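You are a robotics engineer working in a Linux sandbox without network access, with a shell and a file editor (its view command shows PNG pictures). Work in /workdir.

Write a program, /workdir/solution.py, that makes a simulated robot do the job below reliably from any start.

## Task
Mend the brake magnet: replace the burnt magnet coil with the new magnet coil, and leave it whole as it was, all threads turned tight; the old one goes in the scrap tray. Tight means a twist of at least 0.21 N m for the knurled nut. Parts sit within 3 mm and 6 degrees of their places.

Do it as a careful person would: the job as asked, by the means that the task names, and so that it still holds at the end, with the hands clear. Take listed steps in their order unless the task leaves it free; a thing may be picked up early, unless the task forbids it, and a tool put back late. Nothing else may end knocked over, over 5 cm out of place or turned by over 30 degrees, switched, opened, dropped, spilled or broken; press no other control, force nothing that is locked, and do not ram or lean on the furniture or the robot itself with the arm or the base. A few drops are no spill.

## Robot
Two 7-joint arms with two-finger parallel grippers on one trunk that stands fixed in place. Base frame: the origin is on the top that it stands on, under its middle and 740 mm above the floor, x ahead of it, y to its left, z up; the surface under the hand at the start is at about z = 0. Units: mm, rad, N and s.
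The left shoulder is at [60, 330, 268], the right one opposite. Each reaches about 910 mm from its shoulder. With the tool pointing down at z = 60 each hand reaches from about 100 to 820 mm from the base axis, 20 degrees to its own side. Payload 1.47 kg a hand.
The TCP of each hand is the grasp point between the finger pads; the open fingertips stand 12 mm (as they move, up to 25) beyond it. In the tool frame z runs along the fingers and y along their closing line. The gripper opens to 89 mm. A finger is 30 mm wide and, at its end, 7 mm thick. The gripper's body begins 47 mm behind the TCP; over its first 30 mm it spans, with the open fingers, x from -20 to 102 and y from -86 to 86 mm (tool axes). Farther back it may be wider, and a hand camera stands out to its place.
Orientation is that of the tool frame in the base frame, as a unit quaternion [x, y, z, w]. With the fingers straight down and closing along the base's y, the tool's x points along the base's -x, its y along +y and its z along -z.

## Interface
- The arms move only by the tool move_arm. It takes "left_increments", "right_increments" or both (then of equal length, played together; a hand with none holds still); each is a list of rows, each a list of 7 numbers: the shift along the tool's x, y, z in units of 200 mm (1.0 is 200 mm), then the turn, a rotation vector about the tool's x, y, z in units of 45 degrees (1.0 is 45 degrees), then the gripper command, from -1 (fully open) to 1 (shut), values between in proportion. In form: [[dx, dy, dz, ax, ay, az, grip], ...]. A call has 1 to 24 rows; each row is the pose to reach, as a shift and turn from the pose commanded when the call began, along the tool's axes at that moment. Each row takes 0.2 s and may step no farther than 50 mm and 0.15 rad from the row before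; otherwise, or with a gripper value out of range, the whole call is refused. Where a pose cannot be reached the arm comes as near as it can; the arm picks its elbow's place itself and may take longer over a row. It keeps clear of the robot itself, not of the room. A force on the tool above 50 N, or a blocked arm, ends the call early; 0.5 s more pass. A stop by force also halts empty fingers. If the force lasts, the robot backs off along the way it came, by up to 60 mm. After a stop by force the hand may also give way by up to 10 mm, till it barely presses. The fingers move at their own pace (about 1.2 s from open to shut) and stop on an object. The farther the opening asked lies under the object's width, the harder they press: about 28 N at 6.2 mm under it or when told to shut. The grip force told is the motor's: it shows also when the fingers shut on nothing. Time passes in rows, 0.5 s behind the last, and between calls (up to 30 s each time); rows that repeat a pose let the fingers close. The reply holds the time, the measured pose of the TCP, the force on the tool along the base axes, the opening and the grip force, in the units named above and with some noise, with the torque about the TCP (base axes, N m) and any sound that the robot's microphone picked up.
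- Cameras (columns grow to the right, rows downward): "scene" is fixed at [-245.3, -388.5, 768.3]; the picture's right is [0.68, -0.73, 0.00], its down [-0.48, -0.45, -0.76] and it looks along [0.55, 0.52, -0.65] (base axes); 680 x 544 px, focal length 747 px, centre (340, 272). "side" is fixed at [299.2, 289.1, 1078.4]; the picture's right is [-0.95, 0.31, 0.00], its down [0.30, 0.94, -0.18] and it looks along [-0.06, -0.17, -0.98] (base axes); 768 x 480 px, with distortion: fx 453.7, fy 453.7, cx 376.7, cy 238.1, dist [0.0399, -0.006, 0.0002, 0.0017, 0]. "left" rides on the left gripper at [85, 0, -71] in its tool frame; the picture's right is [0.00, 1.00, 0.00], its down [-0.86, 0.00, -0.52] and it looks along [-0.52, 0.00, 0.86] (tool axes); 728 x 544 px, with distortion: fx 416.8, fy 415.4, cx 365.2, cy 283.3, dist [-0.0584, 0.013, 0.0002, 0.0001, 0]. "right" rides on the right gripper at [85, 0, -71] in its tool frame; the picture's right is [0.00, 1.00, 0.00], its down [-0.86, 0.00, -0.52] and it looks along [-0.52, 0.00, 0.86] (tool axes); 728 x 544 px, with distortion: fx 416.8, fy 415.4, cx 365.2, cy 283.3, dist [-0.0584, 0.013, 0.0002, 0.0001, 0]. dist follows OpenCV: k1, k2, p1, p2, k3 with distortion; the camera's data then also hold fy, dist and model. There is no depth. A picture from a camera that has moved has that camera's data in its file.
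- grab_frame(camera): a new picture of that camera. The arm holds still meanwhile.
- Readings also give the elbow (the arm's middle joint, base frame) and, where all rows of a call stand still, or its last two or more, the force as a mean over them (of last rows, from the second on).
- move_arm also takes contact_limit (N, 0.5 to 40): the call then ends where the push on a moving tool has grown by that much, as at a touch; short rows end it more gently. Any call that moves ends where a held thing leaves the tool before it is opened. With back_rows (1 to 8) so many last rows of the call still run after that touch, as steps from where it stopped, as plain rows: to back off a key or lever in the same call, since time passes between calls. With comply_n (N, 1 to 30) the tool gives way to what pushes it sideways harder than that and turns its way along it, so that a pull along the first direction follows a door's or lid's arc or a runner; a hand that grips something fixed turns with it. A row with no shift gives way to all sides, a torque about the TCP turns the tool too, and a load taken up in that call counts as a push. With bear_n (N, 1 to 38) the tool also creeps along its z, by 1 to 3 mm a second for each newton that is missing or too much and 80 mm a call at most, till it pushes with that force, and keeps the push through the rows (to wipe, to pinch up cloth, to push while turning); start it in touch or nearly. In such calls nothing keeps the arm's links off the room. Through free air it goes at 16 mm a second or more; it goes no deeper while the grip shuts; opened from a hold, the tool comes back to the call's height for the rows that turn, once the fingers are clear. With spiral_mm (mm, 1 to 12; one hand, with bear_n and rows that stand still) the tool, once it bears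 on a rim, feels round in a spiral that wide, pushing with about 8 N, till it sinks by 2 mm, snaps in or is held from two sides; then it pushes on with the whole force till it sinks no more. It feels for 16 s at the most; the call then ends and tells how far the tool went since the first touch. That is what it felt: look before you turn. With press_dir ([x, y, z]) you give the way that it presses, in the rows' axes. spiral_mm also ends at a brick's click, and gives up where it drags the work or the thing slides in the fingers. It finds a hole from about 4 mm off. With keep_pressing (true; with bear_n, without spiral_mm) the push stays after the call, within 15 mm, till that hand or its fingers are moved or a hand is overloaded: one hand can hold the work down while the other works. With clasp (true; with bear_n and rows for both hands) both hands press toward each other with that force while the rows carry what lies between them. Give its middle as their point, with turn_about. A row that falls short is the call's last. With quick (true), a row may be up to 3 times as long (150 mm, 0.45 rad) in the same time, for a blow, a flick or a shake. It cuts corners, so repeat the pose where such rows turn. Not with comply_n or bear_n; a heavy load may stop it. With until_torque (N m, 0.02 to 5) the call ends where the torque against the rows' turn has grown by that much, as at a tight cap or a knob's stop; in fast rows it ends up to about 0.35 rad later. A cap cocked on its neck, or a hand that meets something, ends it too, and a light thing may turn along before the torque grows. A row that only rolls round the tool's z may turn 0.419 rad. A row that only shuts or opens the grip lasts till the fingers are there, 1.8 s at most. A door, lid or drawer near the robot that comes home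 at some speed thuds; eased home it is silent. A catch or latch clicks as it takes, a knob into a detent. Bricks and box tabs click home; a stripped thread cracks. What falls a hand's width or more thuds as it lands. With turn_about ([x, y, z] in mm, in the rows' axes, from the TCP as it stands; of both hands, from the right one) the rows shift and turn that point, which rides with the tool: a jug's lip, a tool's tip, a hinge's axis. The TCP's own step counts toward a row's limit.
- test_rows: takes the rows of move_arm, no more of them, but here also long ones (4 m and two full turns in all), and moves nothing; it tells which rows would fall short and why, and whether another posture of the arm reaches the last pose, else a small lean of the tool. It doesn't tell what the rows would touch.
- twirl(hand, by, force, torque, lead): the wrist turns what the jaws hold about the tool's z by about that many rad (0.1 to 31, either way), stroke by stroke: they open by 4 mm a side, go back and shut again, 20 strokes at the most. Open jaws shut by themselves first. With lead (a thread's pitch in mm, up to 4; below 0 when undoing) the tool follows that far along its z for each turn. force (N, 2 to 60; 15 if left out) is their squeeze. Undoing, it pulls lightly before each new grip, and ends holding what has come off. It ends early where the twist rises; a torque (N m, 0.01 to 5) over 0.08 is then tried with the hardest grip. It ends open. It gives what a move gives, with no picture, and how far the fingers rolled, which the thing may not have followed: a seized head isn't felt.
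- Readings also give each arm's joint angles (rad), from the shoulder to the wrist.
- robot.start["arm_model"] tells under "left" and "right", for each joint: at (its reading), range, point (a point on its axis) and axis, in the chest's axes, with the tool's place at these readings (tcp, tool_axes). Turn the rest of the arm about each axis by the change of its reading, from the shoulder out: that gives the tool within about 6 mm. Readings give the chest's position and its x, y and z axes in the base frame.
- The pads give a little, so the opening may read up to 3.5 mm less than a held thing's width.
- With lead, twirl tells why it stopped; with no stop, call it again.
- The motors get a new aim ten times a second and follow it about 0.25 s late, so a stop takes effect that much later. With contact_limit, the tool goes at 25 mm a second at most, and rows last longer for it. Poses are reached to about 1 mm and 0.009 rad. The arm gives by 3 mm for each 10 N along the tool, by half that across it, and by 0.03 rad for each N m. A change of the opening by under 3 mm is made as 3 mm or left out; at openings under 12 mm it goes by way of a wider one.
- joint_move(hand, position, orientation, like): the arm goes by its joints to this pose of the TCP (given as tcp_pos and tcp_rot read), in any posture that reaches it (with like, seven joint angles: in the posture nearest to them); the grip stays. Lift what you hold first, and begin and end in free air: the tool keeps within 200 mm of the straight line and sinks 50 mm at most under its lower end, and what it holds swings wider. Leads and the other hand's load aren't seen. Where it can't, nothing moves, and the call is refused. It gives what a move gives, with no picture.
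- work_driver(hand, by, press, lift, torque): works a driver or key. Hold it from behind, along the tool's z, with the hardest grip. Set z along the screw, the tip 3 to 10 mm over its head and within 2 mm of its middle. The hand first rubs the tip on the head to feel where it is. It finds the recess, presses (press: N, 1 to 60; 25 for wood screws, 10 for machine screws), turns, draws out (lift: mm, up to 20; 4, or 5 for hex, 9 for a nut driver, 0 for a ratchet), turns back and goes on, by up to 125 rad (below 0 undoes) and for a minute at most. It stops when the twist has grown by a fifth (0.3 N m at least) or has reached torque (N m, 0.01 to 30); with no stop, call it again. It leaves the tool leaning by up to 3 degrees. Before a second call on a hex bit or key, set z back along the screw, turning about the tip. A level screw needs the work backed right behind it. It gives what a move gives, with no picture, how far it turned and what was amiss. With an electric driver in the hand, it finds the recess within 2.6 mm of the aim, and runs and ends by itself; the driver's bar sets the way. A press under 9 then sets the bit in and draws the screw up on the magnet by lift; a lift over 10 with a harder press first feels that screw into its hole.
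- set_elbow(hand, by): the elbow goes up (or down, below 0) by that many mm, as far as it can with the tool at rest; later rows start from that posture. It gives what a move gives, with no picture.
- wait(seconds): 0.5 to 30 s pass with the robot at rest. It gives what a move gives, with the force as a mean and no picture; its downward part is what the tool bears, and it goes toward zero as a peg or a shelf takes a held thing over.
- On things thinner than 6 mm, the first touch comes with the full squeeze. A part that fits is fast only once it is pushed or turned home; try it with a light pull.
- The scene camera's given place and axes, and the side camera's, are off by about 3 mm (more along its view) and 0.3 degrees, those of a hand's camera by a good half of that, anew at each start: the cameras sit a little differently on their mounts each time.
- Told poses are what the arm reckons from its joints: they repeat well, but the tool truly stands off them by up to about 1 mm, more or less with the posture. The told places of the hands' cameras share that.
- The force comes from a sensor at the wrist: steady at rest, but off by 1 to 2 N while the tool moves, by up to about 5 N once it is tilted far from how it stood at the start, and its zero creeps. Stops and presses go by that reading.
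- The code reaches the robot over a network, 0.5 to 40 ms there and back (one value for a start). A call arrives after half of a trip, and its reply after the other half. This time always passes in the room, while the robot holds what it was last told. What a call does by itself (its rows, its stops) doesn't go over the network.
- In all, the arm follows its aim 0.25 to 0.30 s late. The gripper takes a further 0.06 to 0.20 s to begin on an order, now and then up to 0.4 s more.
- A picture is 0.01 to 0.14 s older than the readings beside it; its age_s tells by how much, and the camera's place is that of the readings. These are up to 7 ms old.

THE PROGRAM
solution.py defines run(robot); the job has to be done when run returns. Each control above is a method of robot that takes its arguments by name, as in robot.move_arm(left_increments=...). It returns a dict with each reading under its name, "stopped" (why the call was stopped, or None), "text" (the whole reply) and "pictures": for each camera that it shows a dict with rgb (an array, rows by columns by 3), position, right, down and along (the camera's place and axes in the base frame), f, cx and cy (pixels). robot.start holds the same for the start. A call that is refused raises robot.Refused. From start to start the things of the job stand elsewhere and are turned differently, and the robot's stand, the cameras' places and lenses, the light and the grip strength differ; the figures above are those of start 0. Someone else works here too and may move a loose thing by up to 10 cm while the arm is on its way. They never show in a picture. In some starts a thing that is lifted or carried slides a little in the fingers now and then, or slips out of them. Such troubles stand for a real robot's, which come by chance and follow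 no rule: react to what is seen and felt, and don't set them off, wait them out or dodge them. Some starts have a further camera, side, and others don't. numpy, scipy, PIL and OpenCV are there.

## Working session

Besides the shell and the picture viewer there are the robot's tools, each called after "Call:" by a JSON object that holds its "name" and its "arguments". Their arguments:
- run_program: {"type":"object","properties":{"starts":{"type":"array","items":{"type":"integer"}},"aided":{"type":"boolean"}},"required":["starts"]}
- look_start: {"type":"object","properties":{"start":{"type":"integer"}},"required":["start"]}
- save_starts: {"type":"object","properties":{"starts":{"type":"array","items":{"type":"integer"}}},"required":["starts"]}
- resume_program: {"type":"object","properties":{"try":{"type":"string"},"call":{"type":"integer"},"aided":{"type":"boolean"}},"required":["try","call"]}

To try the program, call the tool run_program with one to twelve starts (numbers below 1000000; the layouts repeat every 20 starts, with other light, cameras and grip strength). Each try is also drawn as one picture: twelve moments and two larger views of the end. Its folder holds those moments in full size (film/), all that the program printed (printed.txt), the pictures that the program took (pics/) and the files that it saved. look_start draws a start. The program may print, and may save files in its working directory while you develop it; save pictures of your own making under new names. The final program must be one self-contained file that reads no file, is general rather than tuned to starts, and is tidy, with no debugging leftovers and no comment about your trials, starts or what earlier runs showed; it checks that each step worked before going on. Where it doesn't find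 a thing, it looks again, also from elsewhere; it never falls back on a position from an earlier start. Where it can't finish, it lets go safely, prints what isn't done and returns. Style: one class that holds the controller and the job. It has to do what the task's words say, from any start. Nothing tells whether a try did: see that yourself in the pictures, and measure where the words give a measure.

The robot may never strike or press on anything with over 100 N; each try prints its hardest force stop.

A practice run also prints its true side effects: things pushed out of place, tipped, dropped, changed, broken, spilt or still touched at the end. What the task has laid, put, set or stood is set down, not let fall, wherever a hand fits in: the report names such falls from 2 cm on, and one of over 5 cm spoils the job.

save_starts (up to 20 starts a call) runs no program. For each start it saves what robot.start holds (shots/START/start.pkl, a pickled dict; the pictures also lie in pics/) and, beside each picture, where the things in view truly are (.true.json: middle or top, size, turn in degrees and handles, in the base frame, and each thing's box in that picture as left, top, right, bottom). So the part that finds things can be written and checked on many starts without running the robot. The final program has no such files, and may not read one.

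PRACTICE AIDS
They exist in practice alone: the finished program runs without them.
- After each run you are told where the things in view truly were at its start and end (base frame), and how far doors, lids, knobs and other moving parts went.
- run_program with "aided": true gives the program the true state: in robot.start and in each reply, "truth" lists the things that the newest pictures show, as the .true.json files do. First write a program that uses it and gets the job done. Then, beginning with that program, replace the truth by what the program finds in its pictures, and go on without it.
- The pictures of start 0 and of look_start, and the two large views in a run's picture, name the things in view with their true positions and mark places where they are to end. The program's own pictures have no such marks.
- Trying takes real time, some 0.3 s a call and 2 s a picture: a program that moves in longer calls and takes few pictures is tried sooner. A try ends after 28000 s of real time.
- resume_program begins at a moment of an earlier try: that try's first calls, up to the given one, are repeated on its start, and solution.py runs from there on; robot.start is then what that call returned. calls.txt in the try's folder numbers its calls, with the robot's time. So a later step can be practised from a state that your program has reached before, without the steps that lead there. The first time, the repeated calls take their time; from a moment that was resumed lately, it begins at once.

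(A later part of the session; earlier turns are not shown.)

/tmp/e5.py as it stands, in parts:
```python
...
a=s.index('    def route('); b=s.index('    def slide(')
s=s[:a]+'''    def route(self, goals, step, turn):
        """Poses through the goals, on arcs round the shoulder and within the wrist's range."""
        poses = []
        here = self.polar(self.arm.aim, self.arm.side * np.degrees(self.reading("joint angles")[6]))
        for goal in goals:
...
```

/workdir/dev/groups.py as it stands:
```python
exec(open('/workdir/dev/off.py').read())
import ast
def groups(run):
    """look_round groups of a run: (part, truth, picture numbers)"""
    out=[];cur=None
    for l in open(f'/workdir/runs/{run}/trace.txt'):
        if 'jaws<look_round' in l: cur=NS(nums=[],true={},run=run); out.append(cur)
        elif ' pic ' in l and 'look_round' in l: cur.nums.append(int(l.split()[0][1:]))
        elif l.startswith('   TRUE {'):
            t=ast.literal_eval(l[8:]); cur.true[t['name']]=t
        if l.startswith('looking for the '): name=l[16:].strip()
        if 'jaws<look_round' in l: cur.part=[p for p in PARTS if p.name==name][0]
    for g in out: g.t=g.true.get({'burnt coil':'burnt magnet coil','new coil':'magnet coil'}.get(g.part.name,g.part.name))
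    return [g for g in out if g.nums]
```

```bash
cd /workdir; cat dev/x_drop.py; cat dev/lg.sh; sh dev/lg.sh runs/039_start41 170 | grep -v -e ' test ' -e candidate -e level -e holed -e likeness -e look_from | awk '/new coil slipped/{f=1} f' | head -90
```

```text
class _Dropper:
    """development only: opens the fingers during some carries"""
    def __init__(s, r, plan):
        s.r = r; s.start = r.start; s.Refused = r.Refused; s.plan = plan; s.m = None
        s.rng = np.random.default_rng(int(abs(r.start['pictures']['right']['position'][0]) * 1000) + SEED)
    def __getattr__(s, name): return getattr(s.r, name)
    def move_arm(s, **k):
        m = s.m; key = m.hand + '_increments'; rows = k[key]
        if m.load and s.plan.get(m.load.part.name, 0) > 0 and len(k) == 1 and len(rows) > 3:
            P = np.array([moved(m.arm.aim, 200 * np.array(r[:3])) for r in rows])
            d = norm(P[:, :2] - m.magnet[:2, 3], axis=1)
            ok = np.flatnonzero((d > 12) & (d < 110) & (P[:, 2] > 120))
            if len(ok) and s.rng.random() < 0.95:
                cut = int(s.rng.choice(ok)); s.plan[m.load.part.name] -= 1
                wide = 1 - 2 * min(OPEN, m.load.width + 12) / OPEN
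                s.r.move_arm(**{key: rows[:cut + 1]})
                s.r.move_arm(**{key: [[0] * 6 + [wide]]})
                r = dict(s.r.move_arm(**{key: [[0] * 6 + [1.0]]})); r['stopped'] = 'left the tool'
                print('INJECT', m.load.part.name, P[cut] - m.magnet[:3, 3])
                return r
        return s.r.move_arm(**k)

SEED = 0
def run(robot):
    import time
    t = time.time()
    d = _Dropper(robot, {NUT.name: 0, BAR.name: 1, OLD.name: 1, NEW.name: 2}); m = d.m = _make(d)
    try: m.run()
    finally:
        print(' magnet', None if m.magnet is None else twist_of(m.magnet), 'cam', m.camera_error['right'] * np.repeat([1, 57.3], 3), 'real', time.time() - t)
# compact log
sed -e 's/stopped in row \([0-9]*\) ([a-z]* hand): /STOP\1 /' -e 's/; the commanded pose.*//' -e 's/the force on the tool changed by as much as was asked/touch/' -e "s/{'camera': '\([a-z]*\)'}/\1/" -e 's/, /,/g' -e 's/ g=[0-9.]*//' $1/trace.txt | sed -e "s/ stops so far[^N]*N//" | cut -c1-${2:-190}
trying again: the new coil slipped out of the fingers
  .333 621s r jaws<stand_clear n1 p=[194.7,243.8,109.6] yaw=196.9 t=15 F=[0.3,-0.1,-0.2] Tz=-0.02 w=31.7 q3=-0.2
  .334 622s r slide<rise_to<stand_clear n4 p=[194.4,244.1,128.3] yaw=196.9 t=15 F=[0.4,-0.2,-0.2] Tz=-0.03 w=31.7 q3=-0.2 right hand out of reach,approached as far as the
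looking for the new coil
  .335 623s r jaws<look_round<search<locate n1 p=[194.7,244.2,128.7] yaw=196.9 t=15 F=[0.4,-0.2,-0.2] Tz=-0.03 w=88.4 q3=-0.2
  .366 625s r jaws<survey<search<locate n1 p=[194.7,244.2,128.7] yaw=196.9 t=15 F=[0.3,-0.2,-0.1] Tz=-0.03 w=88.4 q3=-0.2
  .381 pic scene picture<survey<search<locate
  .382 pic side picture<survey<search<locate
  .383 632s r jaws<look_round<search<locate n1 p=[194.7,244.2,128.7] yaw=196.9 t=15 F=[0.3,-0.2,-0.1] Tz=-0.03 w=88.4 q3=-0.2
  .414 634s r jaws<look_round<search<locate n1 p=[194.7,244.2,128.7] yaw=196.9 t=15 F=[0.3,-0.2,-0.1] Tz=-0.03 w=88.4 q3=-0.2
  .439 636s r jaws<look_round<search<locate n1 p=[194.7,244.2,128.7] yaw=196.9 t=15 F=[0.3,-0.2,-0.2] Tz=-0.02 w=88.4 q3=-0.2
  .452 637s r jaws<look_round<search<locate n1 p=[194.7,244.2,128.7] yaw=196.9 t=15 F=[0.3,-0.3,-0.1] Tz=-0.03 w=88.4 q3=-0.2
  .483 638s r jaws<look_round<search<locate n1 p=[194.7,244.2,128.7] yaw=196.9 t=15 F=[0.3,-0.3,-0.1] Tz=-0.03 w=88.4 q3=-0.2
  .514 640s r jaws<survey<search<locate n1 p=[194.7,244.2,128.7] yaw=196.9 t=15 F=[0.3,-0.3,-0.2] Tz=-0.02 w=88.4 q3=-0.2
  .529 pic scene picture<survey<search<locate
  .530 pic side picture<survey<search<locate
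  .531 646s r jaws<look_round<search<locate n1 p=[194.7,244.2,128.7] yaw=196.9 t=15 F=[0.3,-0.3,-0.1] Tz=-0.03 w=88.4 q3=-0.2
  .562 648s r jaws<look_round<search<locate n1 p=[194.7,244.2,128.7] yaw=196.9 t=15 F=[0.3,-0.2,-0.2] Tz=-0.03 w=88.4 q3=-0.2
  .587 649s r jaws<look_round<search<locate n1 p=[194.7,244.2,128.7] yaw=196.9 t=15 F=[0.3,-0.3,-0.2] Tz=-0.03 w=88.4 q3=-0.2
  .600 650s r jaws<look_round<search<locate n1 p=[194.7,244.2,128.7] yaw=196.9 t=15 F=[0.2,-0.3,-0.2] Tz=-0.03 w=88.4 q3=-0.2
  .632 652s r travel<swing_to<use<search n5 p=[194.7,244.2,128.7] yaw=196.9 t=15 F=[0.3,-0.3,-0.1] Tz=-0.03 w=88.4 q3=-0.2 right hand out of reach,approached as far as th
trying again: the hand was held up on its way
  .633 653s r jaws<stand_clear n1 p=[194.7,244.2,128.7] yaw=196.9 t=15 F=[0.3,-0.2,-0.2] Tz=-0.02 w=88.4 q3=-0.2
  .634 654s r slide<rise_to<stand_clear n3 p=[194.7,244.2,128.7] yaw=196.9 t=15 F=[0.3,-0.2,-0.1] Tz=-0.02 w=88.4 q3=-0.2 right hand out of reach,approached as far as the
looking for the new coil
  .635 654s r jaws<look_round<search<locate n1 p=[194.7,244.2,128.7] yaw=196.9 t=15 F=[0.3,-0.2,-0.2] Tz=-0.03 w=88.4 q3=-0.2
  .666 656s r jaws<survey<search<locate n1 p=[194.7,244.2,128.7] yaw=196.9 t=15 F=[0.3,-0.2,-0.1] Tz=-0.02 w=88.4 q3=-0.2
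  .681 pic scene picture<survey<search<locate
  .682 pic side picture<survey<search<locate
  .683 663s r jaws<look_round<search<locate n1 p=[194.7,244.2,128.7] yaw=196.9 t=15 F=[0.3,-0.3,-0.2] Tz=-0.03 w=88.4 q3=-0.2
  .714 664s r jaws<look_round<search<locate n1 p=[194.7,244.2,128.7] yaw=196.9 t=15 F=[0.3,-0.2,-0.2] Tz=-0.03 w=88.4 q3=-0.2
  .739 666s r jaws<look_round<search<locate n1 p=[194.7,244.2,128.7] yaw=196.9 t=15 F=[0.3,-0.3,-0.1] Tz=-0.03 w=88.4 q3=-0.2
  .752 668s r jaws<look_round<search<locate n1 p=[194.7,244.2,128.7] yaw=196.9 t=15 F=[0.4,-0.2,-0.2] Tz=-0.03 w=88.4 q3=-0.2
  .783 669s r jaws<look_round<search<locate n1 p=[194.7,244.2,128.7] yaw=196.9 t=15 F=[0.4,-0.2,-0.2] Tz=-0.03 w=88.4 q3=-0.2
  .814 670s r jaws<survey<search<locate n1 p=[194.7,244.2,128.7] yaw=196.9 t=15 F=[0.3,-0.2,-0.2] Tz=-0.03 w=88.4 q3=-0.2
  .829 pic scene picture<survey<search<locate
  .830 pic side picture<survey<search<locate
  .831 676s r jaws<look_round<search<locate n1 p=[194.7,244.2,128.7] yaw=196.9 t=15 F=[0.3,-0.2,-0.1] Tz=-0.03 w=88.4 q3=-0.2
  .862 678s r jaws<look_round<search<locate n1 p=[194.7,244.2,128.7] yaw=196.9 t=15 F=[0.3,-0.3,-0.2] Tz=-0.03 w=88.4 q3=-0.2
  .887 680s r jaws<look_round<search<locate n1 p=[194.7,244.2,128.7] yaw=196.9 t=15 F=[0.3,-0.3,-0.2] Tz=-0.03 w=88.4 q3=-0.2
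  .900 681s r jaws<look_round<search<locate n1 p=[194.7,244.2,128.7] yaw=196.9 t=15 F=[0.3,-0.3,-0.1] Tz=-0.03 w=88.4 q3=-0.2
  .932 683s r travel<swing_to<use<search n5 p=[194.7,244.2,128.7] yaw=196.9 t=15 F=[0.3,-0.3,-0.1] Tz=-0.03 w=88.4 q3=-0.2 right hand out of reach,approached as far as th
trying again: the hand was held up on its way
  .933 684s r jaws<stand_clear n1 p=[194.7,244.2,128.7] yaw=196.9 t=15 F=[0.3,-0.3,-0.2] Tz=-0.03 w=88.4 q3=-0.2
  .934 684s r slide<rise_to<stand_clear n3 p=[194.7,244.2,128.7] yaw=196.9 t=15 F=[0.2,-0.2,-0.2] Tz=-0.02 w=88.4 q3=-0.2 right hand out of reach,approached as far as the
looking for the new coil
  .935 685s r jaws<look_round<search<locate n1 p=[194.7,244.2,128.7] yaw=196.9 t=15 F=[0.3,-0.3,-0.1] Tz=-0.04 w=88.4 q3=-0.2
  .966 687s r jaws<survey<search<locate n1 p=[194.7,244.2,128.7] yaw=196.9 t=15 F=[0.3,-0.3,-0.2] Tz=-0.03 w=88.4 q3=-0.2
  .981 pic scene picture<survey<search<locate
  .982 pic side picture<survey<search<locate
  .983 694s r jaws<look_round<search<locate n1 p=[194.7,244.2,128.7] yaw=196.9 t=15 F=[0.3,-0.3,-0.2] Tz=-0.03 w=88.4 q3=-0.2
  .1014 695s r jaws<look_round<search<locate n1 p=[194.7,244.2,128.7] yaw=196.9 t=15 F=[0.3,-0.2,-0.3] Tz=-0.03 w=88.4 q3=-0.2
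  .1039 697s r jaws<look_round<search<locate n1 p=[194.7,244.2,128.7] yaw=196.9 t=15 F=[0.3,-0.4,-0.3] Tz=-0.03 w=88.4 q3=-0.2
  .1052 698s r jaws<look_round<search<locate n1 p=[194.7,244.2,128.7] yaw=196.9 t=15 F=[0.2,-0.2,-0.2] Tz=-0.03 w=88.4 q3=-0.2
  .1083 700s r jaws<look_round<search<locate n1 p=[194.7,244.2,128.7] yaw=196.9 t=15 F=[0.3,-0.2,-0.1] Tz=-0.03 w=88.4 q3=-0.2
  .1114 702s r jaws<survey<search<locate n1 p=[194.7,244.2,128.7] yaw=196.9 t=15 F=[0.3,-0.3,-0.1] Tz=-0.03 w=88.4 q3=-0.2
  .1129 pic scene picture<survey<search<locate
  .1130 pic side picture<survey<search<locate
  .1131 709s r jaws<look_round<search<locate n1 p=[194.7,244.2,128.7] yaw=196.9 t=15 F=[0.3,-0.3,-0.2] Tz=-0.03 w=88.4 q3=-0.2
  .1162 710s r jaws<look_round<search<locate n1 p=[194.7,244.2,128.7] yaw=196.9 t=15 F=[0.3,-0.3,-0.3] Tz=-0.03 w=88.4 q3=-0.2
  .1187 712s r jaws<look_round<search<locate n1 p=[194.7,244.2,128.7] yaw=196.9 t=15 F=[0.3,-0.3,-0.1] Tz=-0.03 w=88.4 q3=-0.2
  .1200 713s r jaws<look_round<search<locate n1 p=[194.7,244.2,128.7] yaw=196.9 t=15 F=[0.3,-0.2,-0.2] Tz=-0.03 w=88.4 q3=-0.2
  .1232 715s r travel<swing_to<use<search n5 p=[194.7,244.2,128.7] yaw=196.9 t=15 F=[0.3,-0.2,-0.2] Tz=-0.03 w=88.4 q3=-0.2 right hand out of reach,approached as far as t
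trying again: the hand was held up on its way
  .1233 716s r jaws<stand_clear n1 p=[194.7,244.2,128.7] yaw=196.9 t=15 F=[0.3,-0.2,-0.2] Tz=-0.03 w=88.4 q3=-0.2
  .1234 716s r slide<rise_to<stand_clear n3 p=[194.7,244.2,128.7] yaw=196.9 t=15 F=[0.3,-0.3,-0.3] Tz=-0.03 w=88.4 q3=-0.2 right hand out of reach,approached as far as th
looking for the new coil
  .1235 717s r jaws<look_round<search<locate n1 p=[194.7,244.2,128.7] yaw=196.9 t=15 F=[0.3,-0.2,-0.2] Tz=-0.02 w=88.4 q3=-0.2
  .1266 719s r jaws<survey<search<locate n1 p=[194.7,244.2,128.7] yaw=196.9 t=15 F=[0.3,-0.2,-0.2] Tz=-0.03 w=88.4 q3=-0.2
  .1281 pic scene picture<survey<search<locate
  .1282 pic side picture<survey<search<locate
  .1283 724s r jaws<look_round<search<locate n1 p=[194.7,244.2,128.7] yaw=196.9 t=15 F=[0.3,-0.3,-0.3] Tz=-0.03 w=88.4 q3=-0.2
  .1314 726s r jaws<look_round<search<locate n1 p=[194.7,244.2,128.7] yaw=196.9 t=15 F=[0.2,-0.2,-0.3] Tz=-0.03 w=88.4 q3=-0.2
  .1339 728s r jaws<look_round<search<locate n1 p=[194.7,244.2,128.7] yaw=196.9 t=15 F=[0.3,-0.2,-0.2] Tz=-0.03 w=88.4 q3=-0.2
  .1352 729s r jaws<look_round<search<locate n1 p=[194.7,244.2,128.7] yaw=196.9 t=15 F=[0.3,-0.2,-0.2] Tz=-0.02 w=88.4 q3=-0.2
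  .1383 731s r jaws<look_round<search<locate n1 p=[194.7,244.2,128.7] yaw=196.9 t=15 F=[0.3,-0.2,-0.3] Tz=-0.03 w=88.4 q3=-0.2
  .1414 732s r jaws<survey<search<locate n1 p=[194.7,244.2,128.7] yaw=196.9 t=15 F=[0.3,-0.2,-0.2] Tz=-0.03 w=88.4 q3=-0.2
  .1429 pic scene picture<survey<search<locate
  .1430 pic side picture<survey<search<locate
  .1431 739s r jaws<look_round<search<locate n1 p=[194.7,244.2,128.7] yaw=196.9 t=15 F=[0.3,-0.2,-0.2] Tz=-0.03 w=88.4 q3=-0.2
  .1462 740s r jaws<look_round<search<locate n1 p=[194.7,244.2,128.7] yaw=196.9 t=15 F=[0.3,-0.2,-0.2] Tz=-0.03 w=88.4 q3=-0.2
  .1487 742s r jaws<look_round<search<locate n1 p=[194.7,244.2,128.7] yaw=196.9 t=15 F=[0.3,-0.3,-0.2] Tz=-0.03 w=88.4 q3=-0.2
  .1500 743s r jaws<look_round<search<locate n1 p=[194.7,244.2,128.7] yaw=196.9 t=15 F=[0.2,-0.3,-0.3] Tz=-0.03 w=88.4 q3=-0.2
  .1532 745s r travel<swing_to<use<search n5 p=[194.7,244.2,128.7] yaw=196.9 t=15 F=[0.4,-0.2,-0.2] Tz=-0.03 w=88.4 q3=-0.2 right hand out of reach,approached as far as t
trying again: the hand was held up on its way
  .1533 746s r jaws<stand_clear n1 p=[194.7,244.2,128.7] yaw=196.9 t=15 F=[0.3,-0.3,-0.2] Tz=-0.04 w=88.4 q3=-0.2
  .1534 746s r slide<rise_to<stand_clear n3 p=[194.7,244.2,128.7] yaw=196.9 t=15 F=[0.3,-0.3,-0.1] Tz=-0.03 w=88.4 q3=-0.2 right hand out of reach,approached as far as th
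looking for the new coil
  .1535 747s r jaws<look_round<search<locate n1 p=[194.7,244.2,128.7] yaw=196.9 t=15 F=[0.3,-0.3,-0.1] Tz=-0.04 w=88.4 q3=-0.2
  .1566 749s r jaws<survey<search<locate n1 p=[194.7,244.2,128.7] yaw=196.9 t=15 F=[0.4,-0.3,-0.1] Tz=-0.03 w=88.4 q3=-0.2
```

```bash
cd /workdir; ls runs/039_start41 runs/039_start41/film; cat runs/039_start41/printed.txt | tail -40
```

```text
runs/039_start41:
calls.txt
film
film.png
pics
printed.txt
solution.py
trace.txt

runs/039_start41/film:
00_0s.png
01_34s.png
02_97s.png
03_152s.png
04_220s.png
05_334s.png
06_537s.png
07_671s.png
08_749s.png
09_810s.png
10_853s.png
11_900s.png
INJECT keeper bar [ 25.64  53.79 278.  ]
trying again: the keeper bar slipped out of the fingers
MOVED leaflet ([573.0, 201.0, 133.0], -106.0, 0) ([577.0, 201.0, 133.0], -105.0, 0) by call 118
INJECT burnt coil [  29.95 -101.8   185.  ]
trying again: the burnt coil slipped out of the fingers
MOVED scrap tray ([250.0, -250.0, 15.0], -90.0, 0) ([249.0, -255.0, 15.0], -91.0, 0) by call 151
trying again: the new coil slipped out of the fingers
trying again: the hand was held up on its way
trying again: the hand was held up on its way
trying again: the hand was held up on its way
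trying again: the hand was held up on its way
trying again: the hand was held up on its way
trying again: the hand was held up on its way
trying again: the hand was held up on its way
trying again: the hand was held up on its way
trying again: the hand was held up on its way
stopped: it went wrong too often
not done: put the new coil on the core; put the keeper bar back; screw the nut on tight
```

```bash
cd /workdir; sh dev/lg.sh runs/039_start41 230 | grep -v -e ' test ' -e candidate -e level -e holed -e likeness -e look_from | grep -B45 -m1 'new coil slipped'; grep -n '^ *\.33[0-5] ' runs/039_start41/trace.txt | cut -c1-500; sed -n 325,340p runs/039_start41/calls.txt | cut -c1-300
```

```text
   TRUE {'name': 'burnt magnet coil','centre': [217.0,-116.0,29.0],'yaw': 14.0,'tilt': 90,'foot_top_z': [0.0,57.0]}
  .240 460s r jaws<look_round<search<locate n1 p=[184.3,-37.2,230.1] yaw=210.9 t=0 F=[0.3,-0.1,-0.2] Tz=0.0 w=88.8 q3=0.0
   TRUE {'name': 'burnt magnet coil','centre': [217.0,-116.0,29.0],'yaw': 14.0,'tilt': 90,'foot_top_z': [0.0,57.0]}
   TRUE {'name': 'burnt magnet coil','centre': [217.0,-116.0,29.0],'yaw': 14.0,'tilt': 90,'foot_top_z': [0.0,57.0]}
   TRUE {'name': 'burnt magnet coil','centre': [217.0,-116.0,29.0],'yaw': 14.0,'tilt': 90,'foot_top_z': [0.0,57.0]}
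   TRUE {'name': 'burnt magnet coil','centre': [217.0,-116.0,29.0],'yaw': 14.0,'tilt': 90,'foot_top_z': [0.0,57.0]}
   TRUE {'name': 'burnt magnet coil','centre': [217.0,-116.0,29.0],'yaw': 14.0,'tilt': 90,'foot_top_z': [0.0,57.0]}
   TRUE {'name': 'burnt magnet coil','centre': [217.0,-116.0,29.0],'yaw': 14.0,'tilt': 90,'foot_top_z': [0.0,57.0]}
   found [ 217.17 -116.3    29.29] [-0.24  0.97 -0.  ] 0.33601355755972406
   grip right [ 0.   14.58 -8.42  0.82  0.82 -1.41] 54.0 False 7.487141735692109
  .262 511s r jaws<approach<pick<scrap_old_coil n1 p=[258.7,-170.3,229.3] yaw=256.6 t=0 F=[0.3,-0.1,-0.1] Tz=0.0 w=68.0 q3=0.5
  .263 512s r travel<approach<pick<scrap_old_coil n0 p=[258.7,-170.5,229.9] yaw=256.6 t=0 F=[0.3,0.0,-0.2] Tz=0.0 w=68.0 q3=0.2 right hand out of reach,approached as far as the arm can: row 1
  .264 514s r travel<approach<pick<scrap_old_coil n8 p=[237.2,-195.6,170.5] yaw=-75.9 t=30 F=[0.3,-0.1,-0.3] Tz=0.02 w=68.0 q3=-0.4
  .265 522s r slide<pick<scrap_old_coil n24 p=[219.9,-127.9,48.8] yaw=-76.0 t=30 F=[0.2,-0.2,-0.2] Tz=0.01 w=68.0 q3=-1.7
  .266 522s r slide<pick<scrap_old_coil n1 p=[219.4,-125.0,43.6] yaw=-76.0 t=30 F=[0.3,-0.3,-0.2] Tz=0.01 w=68.0 q3=-1.7
  .267 524s r jaws<pick<scrap_old_coil n1 p=[219.9,-125.0,43.7] yaw=-76.0 t=30 F=[1.2,1.3,-0.1] Tz=0.01 w=54.1 q3=-1.7
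  .269 527s r slide<lift<pick<scrap_old_coil n11 p=[218.8,-124.4,169.7] yaw=-76.0 t=30 F=[0.3,0.0,-3.8] Tz=0.01 w=54.1 q3=-1.0
   TRUE held [ 0.02 -0.26 18.2 ] 60
  .275 536s r travel<set_down<scrap_old_coil n20 p=[264.0,-256.2,124.6] yaw=-1.7 t=30 F=[0.3,-0.3,-3.4] Tz=-0.02 w=54.1 q3=-0.6
  .276 537s r travel<set_down<scrap_old_coil n1 p=[264.1,-257.1,102.4] yaw=-1.7 t=30 F=[0.3,-0.4,-3.5] Tz=-0.03 w=54.1 q3=-0.6
  .277 538s r travel<set_down<scrap_old_coil n1 p=[264.4,-256.5,102.2] yaw=-1.6 t=30 F=[0.3,-0.4,-3.7] Tz=-0.03 w=54.1 q3=-0.6
  .278 540s r slide<lower<set_down<scrap_old_coil n9 p=[263.8,-256.2,60.7] yaw=-1.6 t=30 F=[0.3,-0.4,-3.6] Tz=-0.03 w=54.1 q3=-0.6
  .279 542s r slide<lower<set_down<scrap_old_coil n13 p=[264.0,-256.5,47.9] yaw=-1.7 t=30 F=[0.2,-0.4,-3.8] Tz=-0.03 w=54.1 q3=-0.6 STOP8 touch
  .280 544s r jaws<let_go<set_down<scrap_old_coil n1 p=[264.0,-256.4,47.9] yaw=-1.7 t=30 F=[0.2,-0.4,-0.2] Tz=-0.03 w=67.7 q3=-0.6
  .281 545s r slide<let_go<set_down<scrap_old_coil n6 p=[334.8,-258.1,170.0] yaw=-1.7 t=30 F=[0.1,-0.4,-0.3] Tz=-0.04 w=67.7 q3=-0.6
looking for the burnt coil
  .288 556s r jaws<look_round<search<locate n1 p=[247.9,-256.0,214.9] yaw=5.2 t=0 F=[0.2,-0.1,0.0] Tz=-0.02 w=88.4 q3=-0.2
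   TRUE {'name': 'burnt magnet coil','centre': [255.0,-256.0,33.0],'yaw': 88.0,'tilt': 90,'foot_top_z': [4.0,61.0]}
   TRUE {'name': 'burnt magnet coil','centre': [255.0,-256.0,33.0],'yaw': 88.0,'tilt': 90,'foot_top_z': [4.0,61.0]}
   TRUE {'name': 'burnt magnet coil','centre': [255.0,-256.0,33.0],'yaw': 88.0,'tilt': 90,'foot_top_z': [4.0,61.0]}
   TRUE {'name': 'burnt magnet coil','centre': [255.0,-256.0,33.0],'yaw': 88.0,'tilt': 90,'foot_top_z': [4.0,61.0]}
   TRUE {'name': 'burnt magnet coil','centre': [255.0,-256.0,33.0],'yaw': 88.0,'tilt': 90,'foot_top_z': [4.0,61.0]}
   TRUE {'name': 'burnt magnet coil','centre': [255.0,-256.0,33.0],'yaw': 88.0,'tilt': 90,'foot_top_z': [4.0,61.0]}
   found [ 254.49 -256.8    33.69] [ 1.   -0.03 -0.  ] 0.3973195826646305
   in tray [-0.46 -3.89 18.69]
done: put the burnt coil in the scrap tray
   grip right [ 4.27 -0.   15.94 -0.   -2.88 -0.  ] 57.0 False 5.0248772673548325
  .323 604s r jaws<approach<pick<fetch n1 p=[186.1,-245.0,229.2] yaw=170.7 t=0 F=[0.5,0.1,-0.2] Tz=-0.02 w=70.3 q3=-0.4
  .325 608s r travel<approach<pick<fetch n15 p=[215.8,249.1,170.4] yaw=197.4 t=15 F=[0.4,-0.1,0.0] Tz=-0.01 w=70.3 q3=-0.2
  .326 pic right picture<approach<pick<fetch
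  .327 609s r travel<approach<pick<fetch n1 p=[214.8,249.7,170.4] yaw=197.4 t=15 F=[0.4,-0.3,-0.2] Tz=-0.02 w=70.3 q3=-0.2
  .328 615s r slide<pick<fetch<bring_over_stud n23 p=[182.5,239.5,40.5] yaw=197.3 t=15 F=[0.4,-0.1,-0.1] Tz=-0.02 w=70.3 q3=-0.1
  .329 617s r jaws<pick<fetch<bring_over_stud n1 p=[182.2,240.0,41.0] yaw=196.9 t=15 F=[0.0,-1.0,2.7] Tz=0.04 w=56.8 q3=-0.1
  .331 618s r slide<lift<pick<fetch n2 p=[182.5,239.5,60.1] yaw=196.9 t=15 F=[0.3,0.0,-3.7] Tz=-0.02 w=56.8 q3=-0.1
  .332 619s r slide<lift<pick<fetch n10 p=[194.8,243.8,109.7] yaw=196.9 t=15 F=[0.3,-0.2,-0.1] Tz=-0.01 w=17.5 q3=-0.2 STOP5 the held thing left the tool
trying again: the new coil slipped out of the fingers
508:  .330 test can_follow<reachable<lift<pick (row 1: the arm would meet the other arm; short by 70.0 mm and 0.0 rad; no clear posture reaches the last pose from here
509:  .331 618s r slide<lift<pick<fetch n2 p=[182.5, 239.5, 60.1] yaw=196.9 t=15 F=[0.3, 0.0, -3.7] Tz=-0.02 w=56.8 q3=-0.1
510:  .332 619s r slide<lift<pick<fetch n10 p=[194.8, 243.8, 109.7] yaw=196.9 t=15 F=[0.3, -0.2, -0.1] Tz=-0.01 w=17.5 q3=-0.2 stopped in row 5 (right hand): the held thing left the tool; the commanded pose is now the measured one
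512:  .333 621s r jaws<stand_clear n1 p=[194.7, 243.8, 109.6] yaw=196.9 t=15 F=[0.3, -0.1, -0.2] Tz=-0.02 w=31.7 q3=-0.2
513:  .334 622s r slide<rise_to<stand_clear n4 p=[194.4, 244.1, 128.3] yaw=196.9 t=15 F=[0.4, -0.2, -0.2] Tz=-0.03 w=31.7 q3=-0.2 right hand out of reach, approached as far as the arm can: row 2 (row 2: the arm would meet the other arm; short by 11.0 mm and 0.0 rad)
515:  .335 623s r jaws<look_round<search<locate n1 p=[194.7, 244.2, 128.7] yaw=196.9 t=15 F=[0.4, -0.2, -0.2] Tz=-0.03 w=88.4 q3=-0.2
325 602.3 s test_rows
326 602.3 s test_rows
327 603.7 s move_arm
328 603.7 s test_rows
329 607.9 s move_arm
330 607.9 s grab_frame
331 609.1 s move_arm
332 615.1 s move_arm
333 616.8 s move_arm
334 616.8 s test_rows
335 617.7 s move_arm
336 619.3 s move_arm
337 620.6 s move_arm
338 621.6 s move_arm
339 623.1 s move_arm
340 623.2 s test_rows
```

View /workdir/runs/039_start41/film.png

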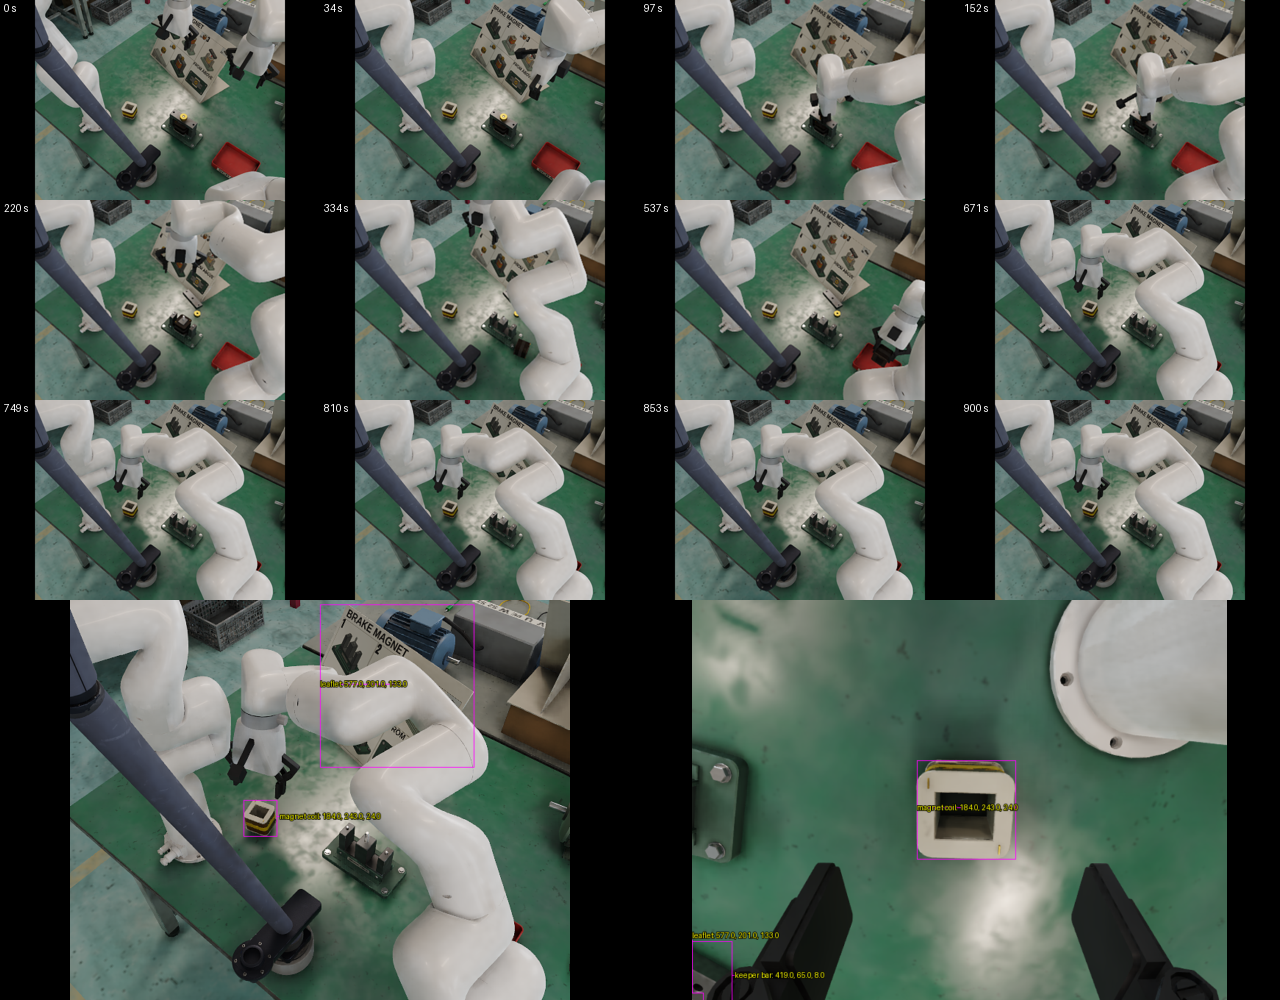

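```bash
cd /workdir; for s in 46 49; do echo == $s; cat runs/039_start$s/printed.txt | tail -14;  sh dev/lg.sh runs/039_start$s 170 | grep -v -e ' test ' | awk '/INJECT new coil/{f=1} f' | grep -e candidate -e pic -e TRUE -e looking -e found -e INJECT -e trying | uniq | head -60; done; cat dev/crop.py; cat dev/t_make.py
```

```text
== 46
INJECT keeper bar [ 26.32  29.37 320.1 ]
trying again: the keeper bar slipped out of the fingers
MOVED leaflet ([548.0, 178.0, 133.0], -94.0, 0) ([602.0, 183.0, 133.0], -85.0, 0) by call 129
INJECT burnt coil [ 14.53 -53.05 178.18]
trying again: the burnt coil slipped out of the fingers
INJECT new coil [ 23.84  84.24 172.  ]
trying again: the new coil slipped out of the fingers
stopped: the new coil was not found
not done: put the new coil on the core; put the keeper bar back; screw the nut on tight
INJECT new coil [ 23.84  84.24 172.  ]
trying again: the new coil slipped out of the fingers
looking for the new coil
  .268 pic right picture<look_from<look_round<search
   TRUE {'name': 'magnet coil','centre': [319.0,280.0,29.0],'yaw': 94.0,'tilt': 90,'foot_top_z': [0.0,57.0]}
  .280 pic right picture<look_from<look_round<search
   TRUE {'name': 'magnet coil','centre': [319.0,280.0,29.0],'yaw': 94.0,'tilt': 90,'foot_top_z': [0.0,57.0]}
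  .284 pic right picture<look_from<look_round<search
   TRUE {'name': 'magnet coil','centre': [319.0,280.0,29.0],'yaw': 94.0,'tilt': 90,'foot_top_z': [0.0,57.0]}
  .287 pic right picture<look_from<look_round<search
   TRUE {'name': 'magnet coil','centre': [319.0,280.0,29.0],'yaw': 94.0,'tilt': 90,'foot_top_z': [0.0,57.0]}
  .290 pic right picture<look_from<look_round<search
   TRUE {'name': 'magnet coil','centre': [319.0,280.0,29.0],'yaw': 94.0,'tilt': 90,'foot_top_z': [0.0,57.0]}
   candidate [408.82  26.52  60.21] [0.06 0.03 1.  ] False 0.0
  .295 pic right picture<survey<search<locate
  .299 pic right picture<survey<search<locate
  .303 pic right picture<survey<search<locate
  .308 pic right picture<survey<search<locate
  .312 pic right picture<survey<search<locate
  .316 pic right picture<survey<search<locate
  .320 pic right picture<survey<search<locate
  .321 pic scene picture<survey<search<locate
  .322 pic side picture<survey<search<locate
  .327 pic right picture<look_from<look_round<search
   TRUE {'name': 'magnet coil','centre': [319.0,280.0,29.0],'yaw': 94.0,'tilt': 90,'foot_top_z': [0.0,57.0]}
  .330 pic right picture<look_from<look_round<search
   TRUE {'name': 'magnet coil','centre': [319.0,280.0,29.0],'yaw': 94.0,'tilt': 90,'foot_top_z': [0.0,57.0]}
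  .333 pic right picture<look_from<look_round<search
   TRUE {'name': 'magnet coil','centre': [319.0,280.0,29.0],'yaw': 94.0,'tilt': 90,'foot_top_z': [0.0,57.0]}
  .336 pic right picture<look_from<look_round<search
   TRUE {'name': 'magnet coil','centre': [319.0,280.0,29.0],'yaw': 94.0,'tilt': 90,'foot_top_z': [0.0,57.0]}
  .339 pic right picture<look_from<look_round<search
   TRUE {'name': 'magnet coil','centre': [319.0,280.0,29.0],'yaw': 94.0,'tilt': 90,'foot_top_z': [0.0,57.0]}
  .343 pic right picture<look_from<look_round<search
   TRUE {'name': 'magnet coil','centre': [319.0,280.0,29.0],'yaw': 94.0,'tilt': 90,'foot_top_z': [0.0,57.0]}
  .349 pic right picture<look_from<look_round<search
   TRUE {'name': 'magnet coil','centre': [319.0,280.0,29.0],'yaw': 94.0,'tilt': 90,'foot_top_z': [0.0,57.0]}
  .352 pic right picture<look_from<look_round<search
   TRUE {'name': 'magnet coil','centre': [319.0,280.0,29.0],'yaw': 94.0,'tilt': 90,'foot_top_z': [0.0,57.0]}
  .355 pic right picture<look_from<look_round<search
   TRUE {'name': 'magnet coil','centre': [319.0,280.0,29.0],'yaw': 94.0,'tilt': 90,'foot_top_z': [0.0,57.0]}
  .358 pic right picture<look_from<look_round<search
   TRUE {'name': 'magnet coil','centre': [319.0,280.0,29.0],'yaw': 94.0,'tilt': 90,'foot_top_z': [0.0,57.0]}
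  .362 pic right picture<look_from<look_round<search
   TRUE {'name': 'magnet coil','centre': [319.0,280.0,29.0],'yaw': 94.0,'tilt': 90,'foot_top_z': [0.0,57.0]}
  .366 pic right picture<look_from<look_round<search
   TRUE {'name': 'magnet coil','centre': [319.0,280.0,29.0],'yaw': 94.0,'tilt': 90,'foot_top_z': [0.0,57.0]}
  .379 pic right picture<look_from<look_round<search
   TRUE {'name': 'magnet coil','centre': [319.0,280.0,29.0],'yaw': 94.0,'tilt': 90,'foot_top_z': [0.0,57.0]}
  .383 pic right picture<look_from<look_round<search
   TRUE {'name': 'magnet coil','centre': [319.0,280.0,29.0],'yaw': 94.0,'tilt': 90,'foot_top_z': [0.0,57.0]}
  .388 pic right picture<look_from<look_round<search
   TRUE {'name': 'magnet coil','centre': [319.0,280.0,29.0],'yaw': 94.0,'tilt': 90,'foot_top_z': [0.0,57.0]}
  .392 pic right picture<look_from<look_round<search
   TRUE {'name': 'magnet coil','centre': [319.0,280.0,29.0],'yaw': 94.0,'tilt': 90,'foot_top_z': [0.0,57.0]}
  .395 pic right picture<look_from<look_round<search
   TRUE {'name': 'magnet coil','centre': [319.0,280.0,29.0],'yaw': 94.0,'tilt': 90,'foot_top_z': [0.0,57.0]}
  .398 pic right picture<look_from<look_round<search
   TRUE {'name': 'magnet coil','centre': [319.0,280.0,29.0],'yaw': 94.0,'tilt': 90,'foot_top_z': [0.0,57.0]}
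  .402 pic right picture<look_from<look_round<search
== 49
INJECT keeper bar [ 29.91  41.3  246.  ]
trying again: the keeper bar slipped out of the fingers
trying again: the arm did not get where it was sent
INJECT burnt coil [ 14.18 -52.81 178.18]
trying again: the burnt coil slipped out of the fingers
MOVED scrap tray ([250.0, -150.0, 15.0], -90.0, 0) ([250.0, -151.0, 15.0], -90.0, 0) by call 177
INJECT new coil [ 49.84 -32.16 278.  ]
trying again: the new coil slipped out of the fingers
stopped: the new coil was not found
not done: put the new coil on the core; put the keeper bar back; screw the nut on tight
INJECT new coil [ 49.84 -32.16 278.  ]
trying again: the new coil slipped out of the fingers
looking for the new coil
  .301 pic right picture<look_from<look_round<search
   TRUE {'name': 'magnet coil','centre': [401.0,-158.0,27.0],'yaw': -8.0,'tilt': 90,'foot_top_z': [0.0,54.0]}
  .305 pic right picture<look_from<look_round<search
   TRUE {'name': 'magnet coil','centre': [401.0,-158.0,27.0],'yaw': -8.0,'tilt': 90,'foot_top_z': [0.0,54.0]}
  .309 pic right picture<look_from<look_round<search
   TRUE {'name': 'magnet coil','centre': [401.0,-158.0,27.0],'yaw': -8.0,'tilt': 90,'foot_top_z': [0.0,54.0]}
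  .314 pic right picture<look_from<look_round<search
   TRUE {'name': 'magnet coil','centre': [401.0,-158.0,27.0],'yaw': -8.0,'tilt': 90,'foot_top_z': [0.0,54.0]}
  .319 pic right picture<look_from<look_round<search
   TRUE {'name': 'magnet coil','centre': [401.0,-158.0,27.0],'yaw': -8.0,'tilt': 90,'foot_top_z': [0.0,54.0]}
  .323 pic right picture<look_from<look_round<search
   TRUE {'name': 'magnet coil','centre': [401.0,-158.0,27.0],'yaw': -8.0,'tilt': 90,'foot_top_z': [0.0,54.0]}
   candidate [430.54  21.49  59.32] [0.01 0.06 1.  ] False 0.0
  .329 pic right picture<survey<search<locate
  .334 pic right picture<survey<search<locate
  .339 pic right picture<survey<search<locate
  .344 pic right picture<survey<search<locate
  .348 pic right picture<survey<search<locate
  .351 pic right picture<survey<search<locate
  .355 pic right picture<survey<search<locate
  .356 pic scene picture<survey<search<locate
  .357 pic side picture<survey<search<locate
  .362 pic right picture<look_from<look_round<search
   TRUE {'name': 'magnet coil','centre': [401.0,-158.0,27.0],'yaw': -8.0,'tilt': 90,'foot_top_z': [0.0,54.0]}
  .365 pic right picture<look_from<look_round<search
   TRUE {'name': 'magnet coil','centre': [401.0,-158.0,27.0],'yaw': -8.0,'tilt': 90,'foot_top_z': [0.0,54.0]}
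  .368 pic right picture<look_from<look_round<search
   TRUE {'name': 'magnet coil','centre': [401.0,-158.0,27.0],'yaw': -8.0,'tilt': 90,'foot_top_z': [0.0,54.0]}
  .372 pic right picture<look_from<look_round<search
   TRUE {'name': 'magnet coil','centre': [401.0,-158.0,27.0],'yaw': -8.0,'tilt': 90,'foot_top_z': [0.0,54.0]}
  .375 pic right picture<look_from<look_round<search
   TRUE {'name': 'magnet coil','centre': [401.0,-158.0,27.0],'yaw': -8.0,'tilt': 90,'foot_top_z': [0.0,54.0]}
  .378 pic right picture<look_from<look_round<search
   TRUE {'name': 'magnet coil','centre': [401.0,-158.0,27.0],'yaw': -8.0,'tilt': 90,'foot_top_z': [0.0,54.0]}
  .382 pic right picture<look_from<look_round<search
   TRUE {'name': 'magnet coil','centre': [401.0,-158.0,27.0],'yaw': -8.0,'tilt': 90,'foot_top_z': [0.0,54.0]}
  .385 pic right picture<look_from<look_round<search
   TRUE {'name': 'magnet coil','centre': [401.0,-158.0,27.0],'yaw': -8.0,'tilt': 90,'foot_top_z': [0.0,54.0]}
  .388 pic right picture<look_from<look_round<search
   TRUE {'name': 'magnet coil','centre': [401.0,-158.0,27.0],'yaw': -8.0,'tilt': 90,'foot_top_z': [0.0,54.0]}
  .391 pic right picture<look_from<look_round<search
   TRUE {'name': 'magnet coil','centre': [401.0,-158.0,27.0],'yaw': -8.0,'tilt': 90,'foot_top_z': [0.0,54.0]}
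  .394 pic right picture<look_from<look_round<search
   TRUE {'name': 'magnet coil','centre': [401.0,-158.0,27.0],'yaw': -8.0,'tilt': 90,'foot_top_z': [0.0,54.0]}
  .399 pic right picture<look_from<look_round<search
   TRUE {'name': 'magnet coil','centre': [401.0,-158.0,27.0],'yaw': -8.0,'tilt': 90,'foot_top_z': [0.0,54.0]}
   candidate [ 620.55 -681.27   28.54] [ 1.   -0.01 -0.  ] True 0.0
   candidate [ 621.14 -680.42   28.17] [ 0.    1.   -0.03] True 0.0
   candidate [ 622.57 -683.03   25.4 ] [-1.    0.02  0.  ] True 0.0
   candidate [ 623.   -682.03   25.25] [ 0.03 -1.    0.02] False 0.0
  .405 pic right picture<look_from<look_round<search
   TRUE {'name': 'magnet coil','centre': [401.0,-158.0,27.0],'yaw': -8.0,'tilt': 90,'foot_top_z': [0.0,54.0]}
  .408 pic right picture<look_from<look_round<search
   TRUE {'name': 'magnet coil','centre': [401.0,-158.0,27.0],'yaw': -8.0,'tilt': 90,'foot_top_z': [0.0,54.0]}
  .411 pic right picture<look_from<look_round<search
   TRUE {'name': 'magnet coil','centre': [401.0,-158.0,27.0],'yaw': -8.0,'tilt': 90,'foot_top_z': [0.0,54.0]}
  .414 pic right picture<look_from<look_round<search
exec(open('/workdir/dev/off.py').read())
run=sys.argv[1]; c=np.array(eval(sys.argv[2]),float); ns=[int(a) for a in sys.argv[3:]]
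ps=[p for p in pics(run)]
ps.sort(key=lambda p:int(p.split('/')[-1].split('_')[0]))
log=[l for l in open(f'/workdir/runs/{run}/trace.txt') if ' pic ' in l]
ps=ps[max(0,len(ps)-len(log)):]
num=[int(l.split()[0][1:]) for l in log]
import os; W=int(os.environ.get("W",200)); out=[]
for n in ns:
    v=P(ps[num.index(n)]); u,_=M.project(v,c); im=v.image.astype(np.uint8)[:,:,::-1]
    out.append(cv2.resize(cv2.getRectSubPix(im,(W,W),tuple(u.astype(float))),None,fx=300/W,fy=300/W,interpolation=cv2.INTER_CUBIC))
out+= [out[0]*0]*(-len(out)%6 if len(out)>6 else 0)
cv2.imwrite('/workdir/view/m.png',np.vstack([np.hstack(out[k:k+6]) for k in range(0,len(out),6)]))
exec(open('/workdir/dev/groups.py').read())
import time
runs=sys.argv[1:]
for run in runs:
    idx=load_run(run)
    M.open_air[:]=True
    for g in groups(run):
        views=[P(idx[n][0]) for n in g.nums]
        if g.t is None: print(run,g.part.name,'no truth'); continue
        near=np.array(g.t['centre'][:2])+np.array([25,-20]); M.lost_at[g.part.name]=pose()
        t=time.time(); q,w=M.make_out(views,g.part,near)
        print(run,g.part.name,len(views),g.t['centre'],g.t['yaw'],g.t['tilt'],'=>',None if w is None else S(w),round(q,2),f'{time.time()-t:.1f}s',flush=True)
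```

```bash
cd /workdir; W=220 python3 dev/crop.py 039_start46 '(319,280,29)' 268 280 284 287 290 327 ; cp view/m.png view/a.png; W=220 python3 dev/crop.py 039_start49 '(401,-158,27)' 301 305 309 314 319 323; python3 -c "
import cv2,numpy as np
cv2.imwrite('view/m2.png',np.vstack([cv2.imread('view/a.png'),cv2.imread('view/m.png')]))"; cat dev/groups.py dev/off.py
```

```text
exec(open('/workdir/dev/off.py').read())
import ast
def groups(run):
    """look_round groups of a run: (part, truth, picture numbers)"""
    out=[];cur=None
    for l in open(f'/workdir/runs/{run}/trace.txt'):
        if 'jaws<look_round' in l: cur=NS(nums=[],true={},run=run); out.append(cur)
        elif ' pic ' in l and 'look_round' in l: cur.nums.append(int(l.split()[0][1:]))
        elif l.startswith('   TRUE {'):
            t=ast.literal_eval(l[8:]); cur.true[t['name']]=t
        if l.startswith('looking for the '): name=l[16:].strip()
        if 'jaws<look_round' in l: cur.part=[p for p in PARTS if p.name==name][0]
    for g in out: g.t=g.true.get({'burnt coil':'burnt magnet coil','new coil':'magnet coil'}.get(g.part.name,g.part.name))
    return [g for g in out if g.nums]
import sys,glob,pickle,time,json
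import numpy as np, cv2
from types import SimpleNamespace as NS
np.set_printoptions(precision=2,suppress=True,linewidth=200)
exec(''.join(open(f).read() for f in sorted(glob.glob('/workdir/src/[a-e]_*.py'))))
def fresh(s=0):
    m=MagnetRepair(NS(start=pickle.load(open(f'/workdir/shots/{s%20}/start.pkl','rb')))); return m
M=fresh()
def P(path):
    d=json.load(open(path[:-4]+'.json')); d['rgb']=cv2.imread(path)[:,:,::-1]
    return M.read_picture(d,path[:-4].split('_')[-1])
def pics(run): return [p for p in sorted(glob.glob(f'/workdir/runs/{run}/pics/*.png')) if '/000_' not in p]
def S(T):
    e=Rotation.from_matrix(T[:3,:3]).as_euler('ZYX',degrees=True); return f'{T[:3,3]} {e}'
def draw(view,faces,T,sc=1,im=None):
    if im is None:
        im=cv2.cvtColor(view.image.astype(np.uint8),cv2.COLOR_RGB2BGR)
        if sc!=1: im=cv2.resize(im,None,fx=sc,fy=sc,interpolation=cv2.INTER_CUBIC)
    for f,m in faces:
        uv,_=M.project(view,moved(T@m,f.points))
        for u in uv: cv2.circle(im,tuple(((u+0.5)*sc-0.5).round().astype(int).tolist()),1,(0,0,255),-1)
    return im
I=np.eye(4)
import re
def load_run(run):
    """the offline model with the run's calibration, and its pictures by call number"""
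    global M
    M=fresh(int(run.split('start')[1])); T=open(f'/workdir/runs/{run}/trace.txt').read()
    m=re.search(r' magnet \[(.*?)\] cam \[(.*?)\]',T)
    if m:
        M.magnet=screw(np.array(m[1].split(),float)); M.camera_error['right']=np.array(m[2].split(),float)/np.repeat([1,57.3],3)
    ps=sorted(pics(run),key=lambda p:int(p.split('/')[-1].split('_')[0]))
    log=[l for l in T.split('\n') if ' pic ' in l]
    ps=ps[max(0,len(ps)-len(log)):]
    return {int(l.split()[0][1:]):(p,l.split()[3]) for p,l in zip(ps,log)}bash:  9288 Segmentation fault         W=220 python3 dev/crop.py 039_start46 '(319,280,29)' 268 280 284 287 290 327
Traceback (most recent call last):
  File "<string>", line 3, in <module>
    cv2.imwrite('view/m2.png',np.vstack([cv2.imread('view/a.png'),cv2.imread('view/m.png')]))
                              ~~~~~~~~~^^^^^^^^^^^^^^^^^^^^^^^^^^^^^^^^^^^^^^^^^^^^^^^^^^^^^
ValueError: all the input array dimensions except for the concatenation axis must match exactly, but along dimension 1, the array at index 0 has size 1575 and the array at index 1 has size 1800
```

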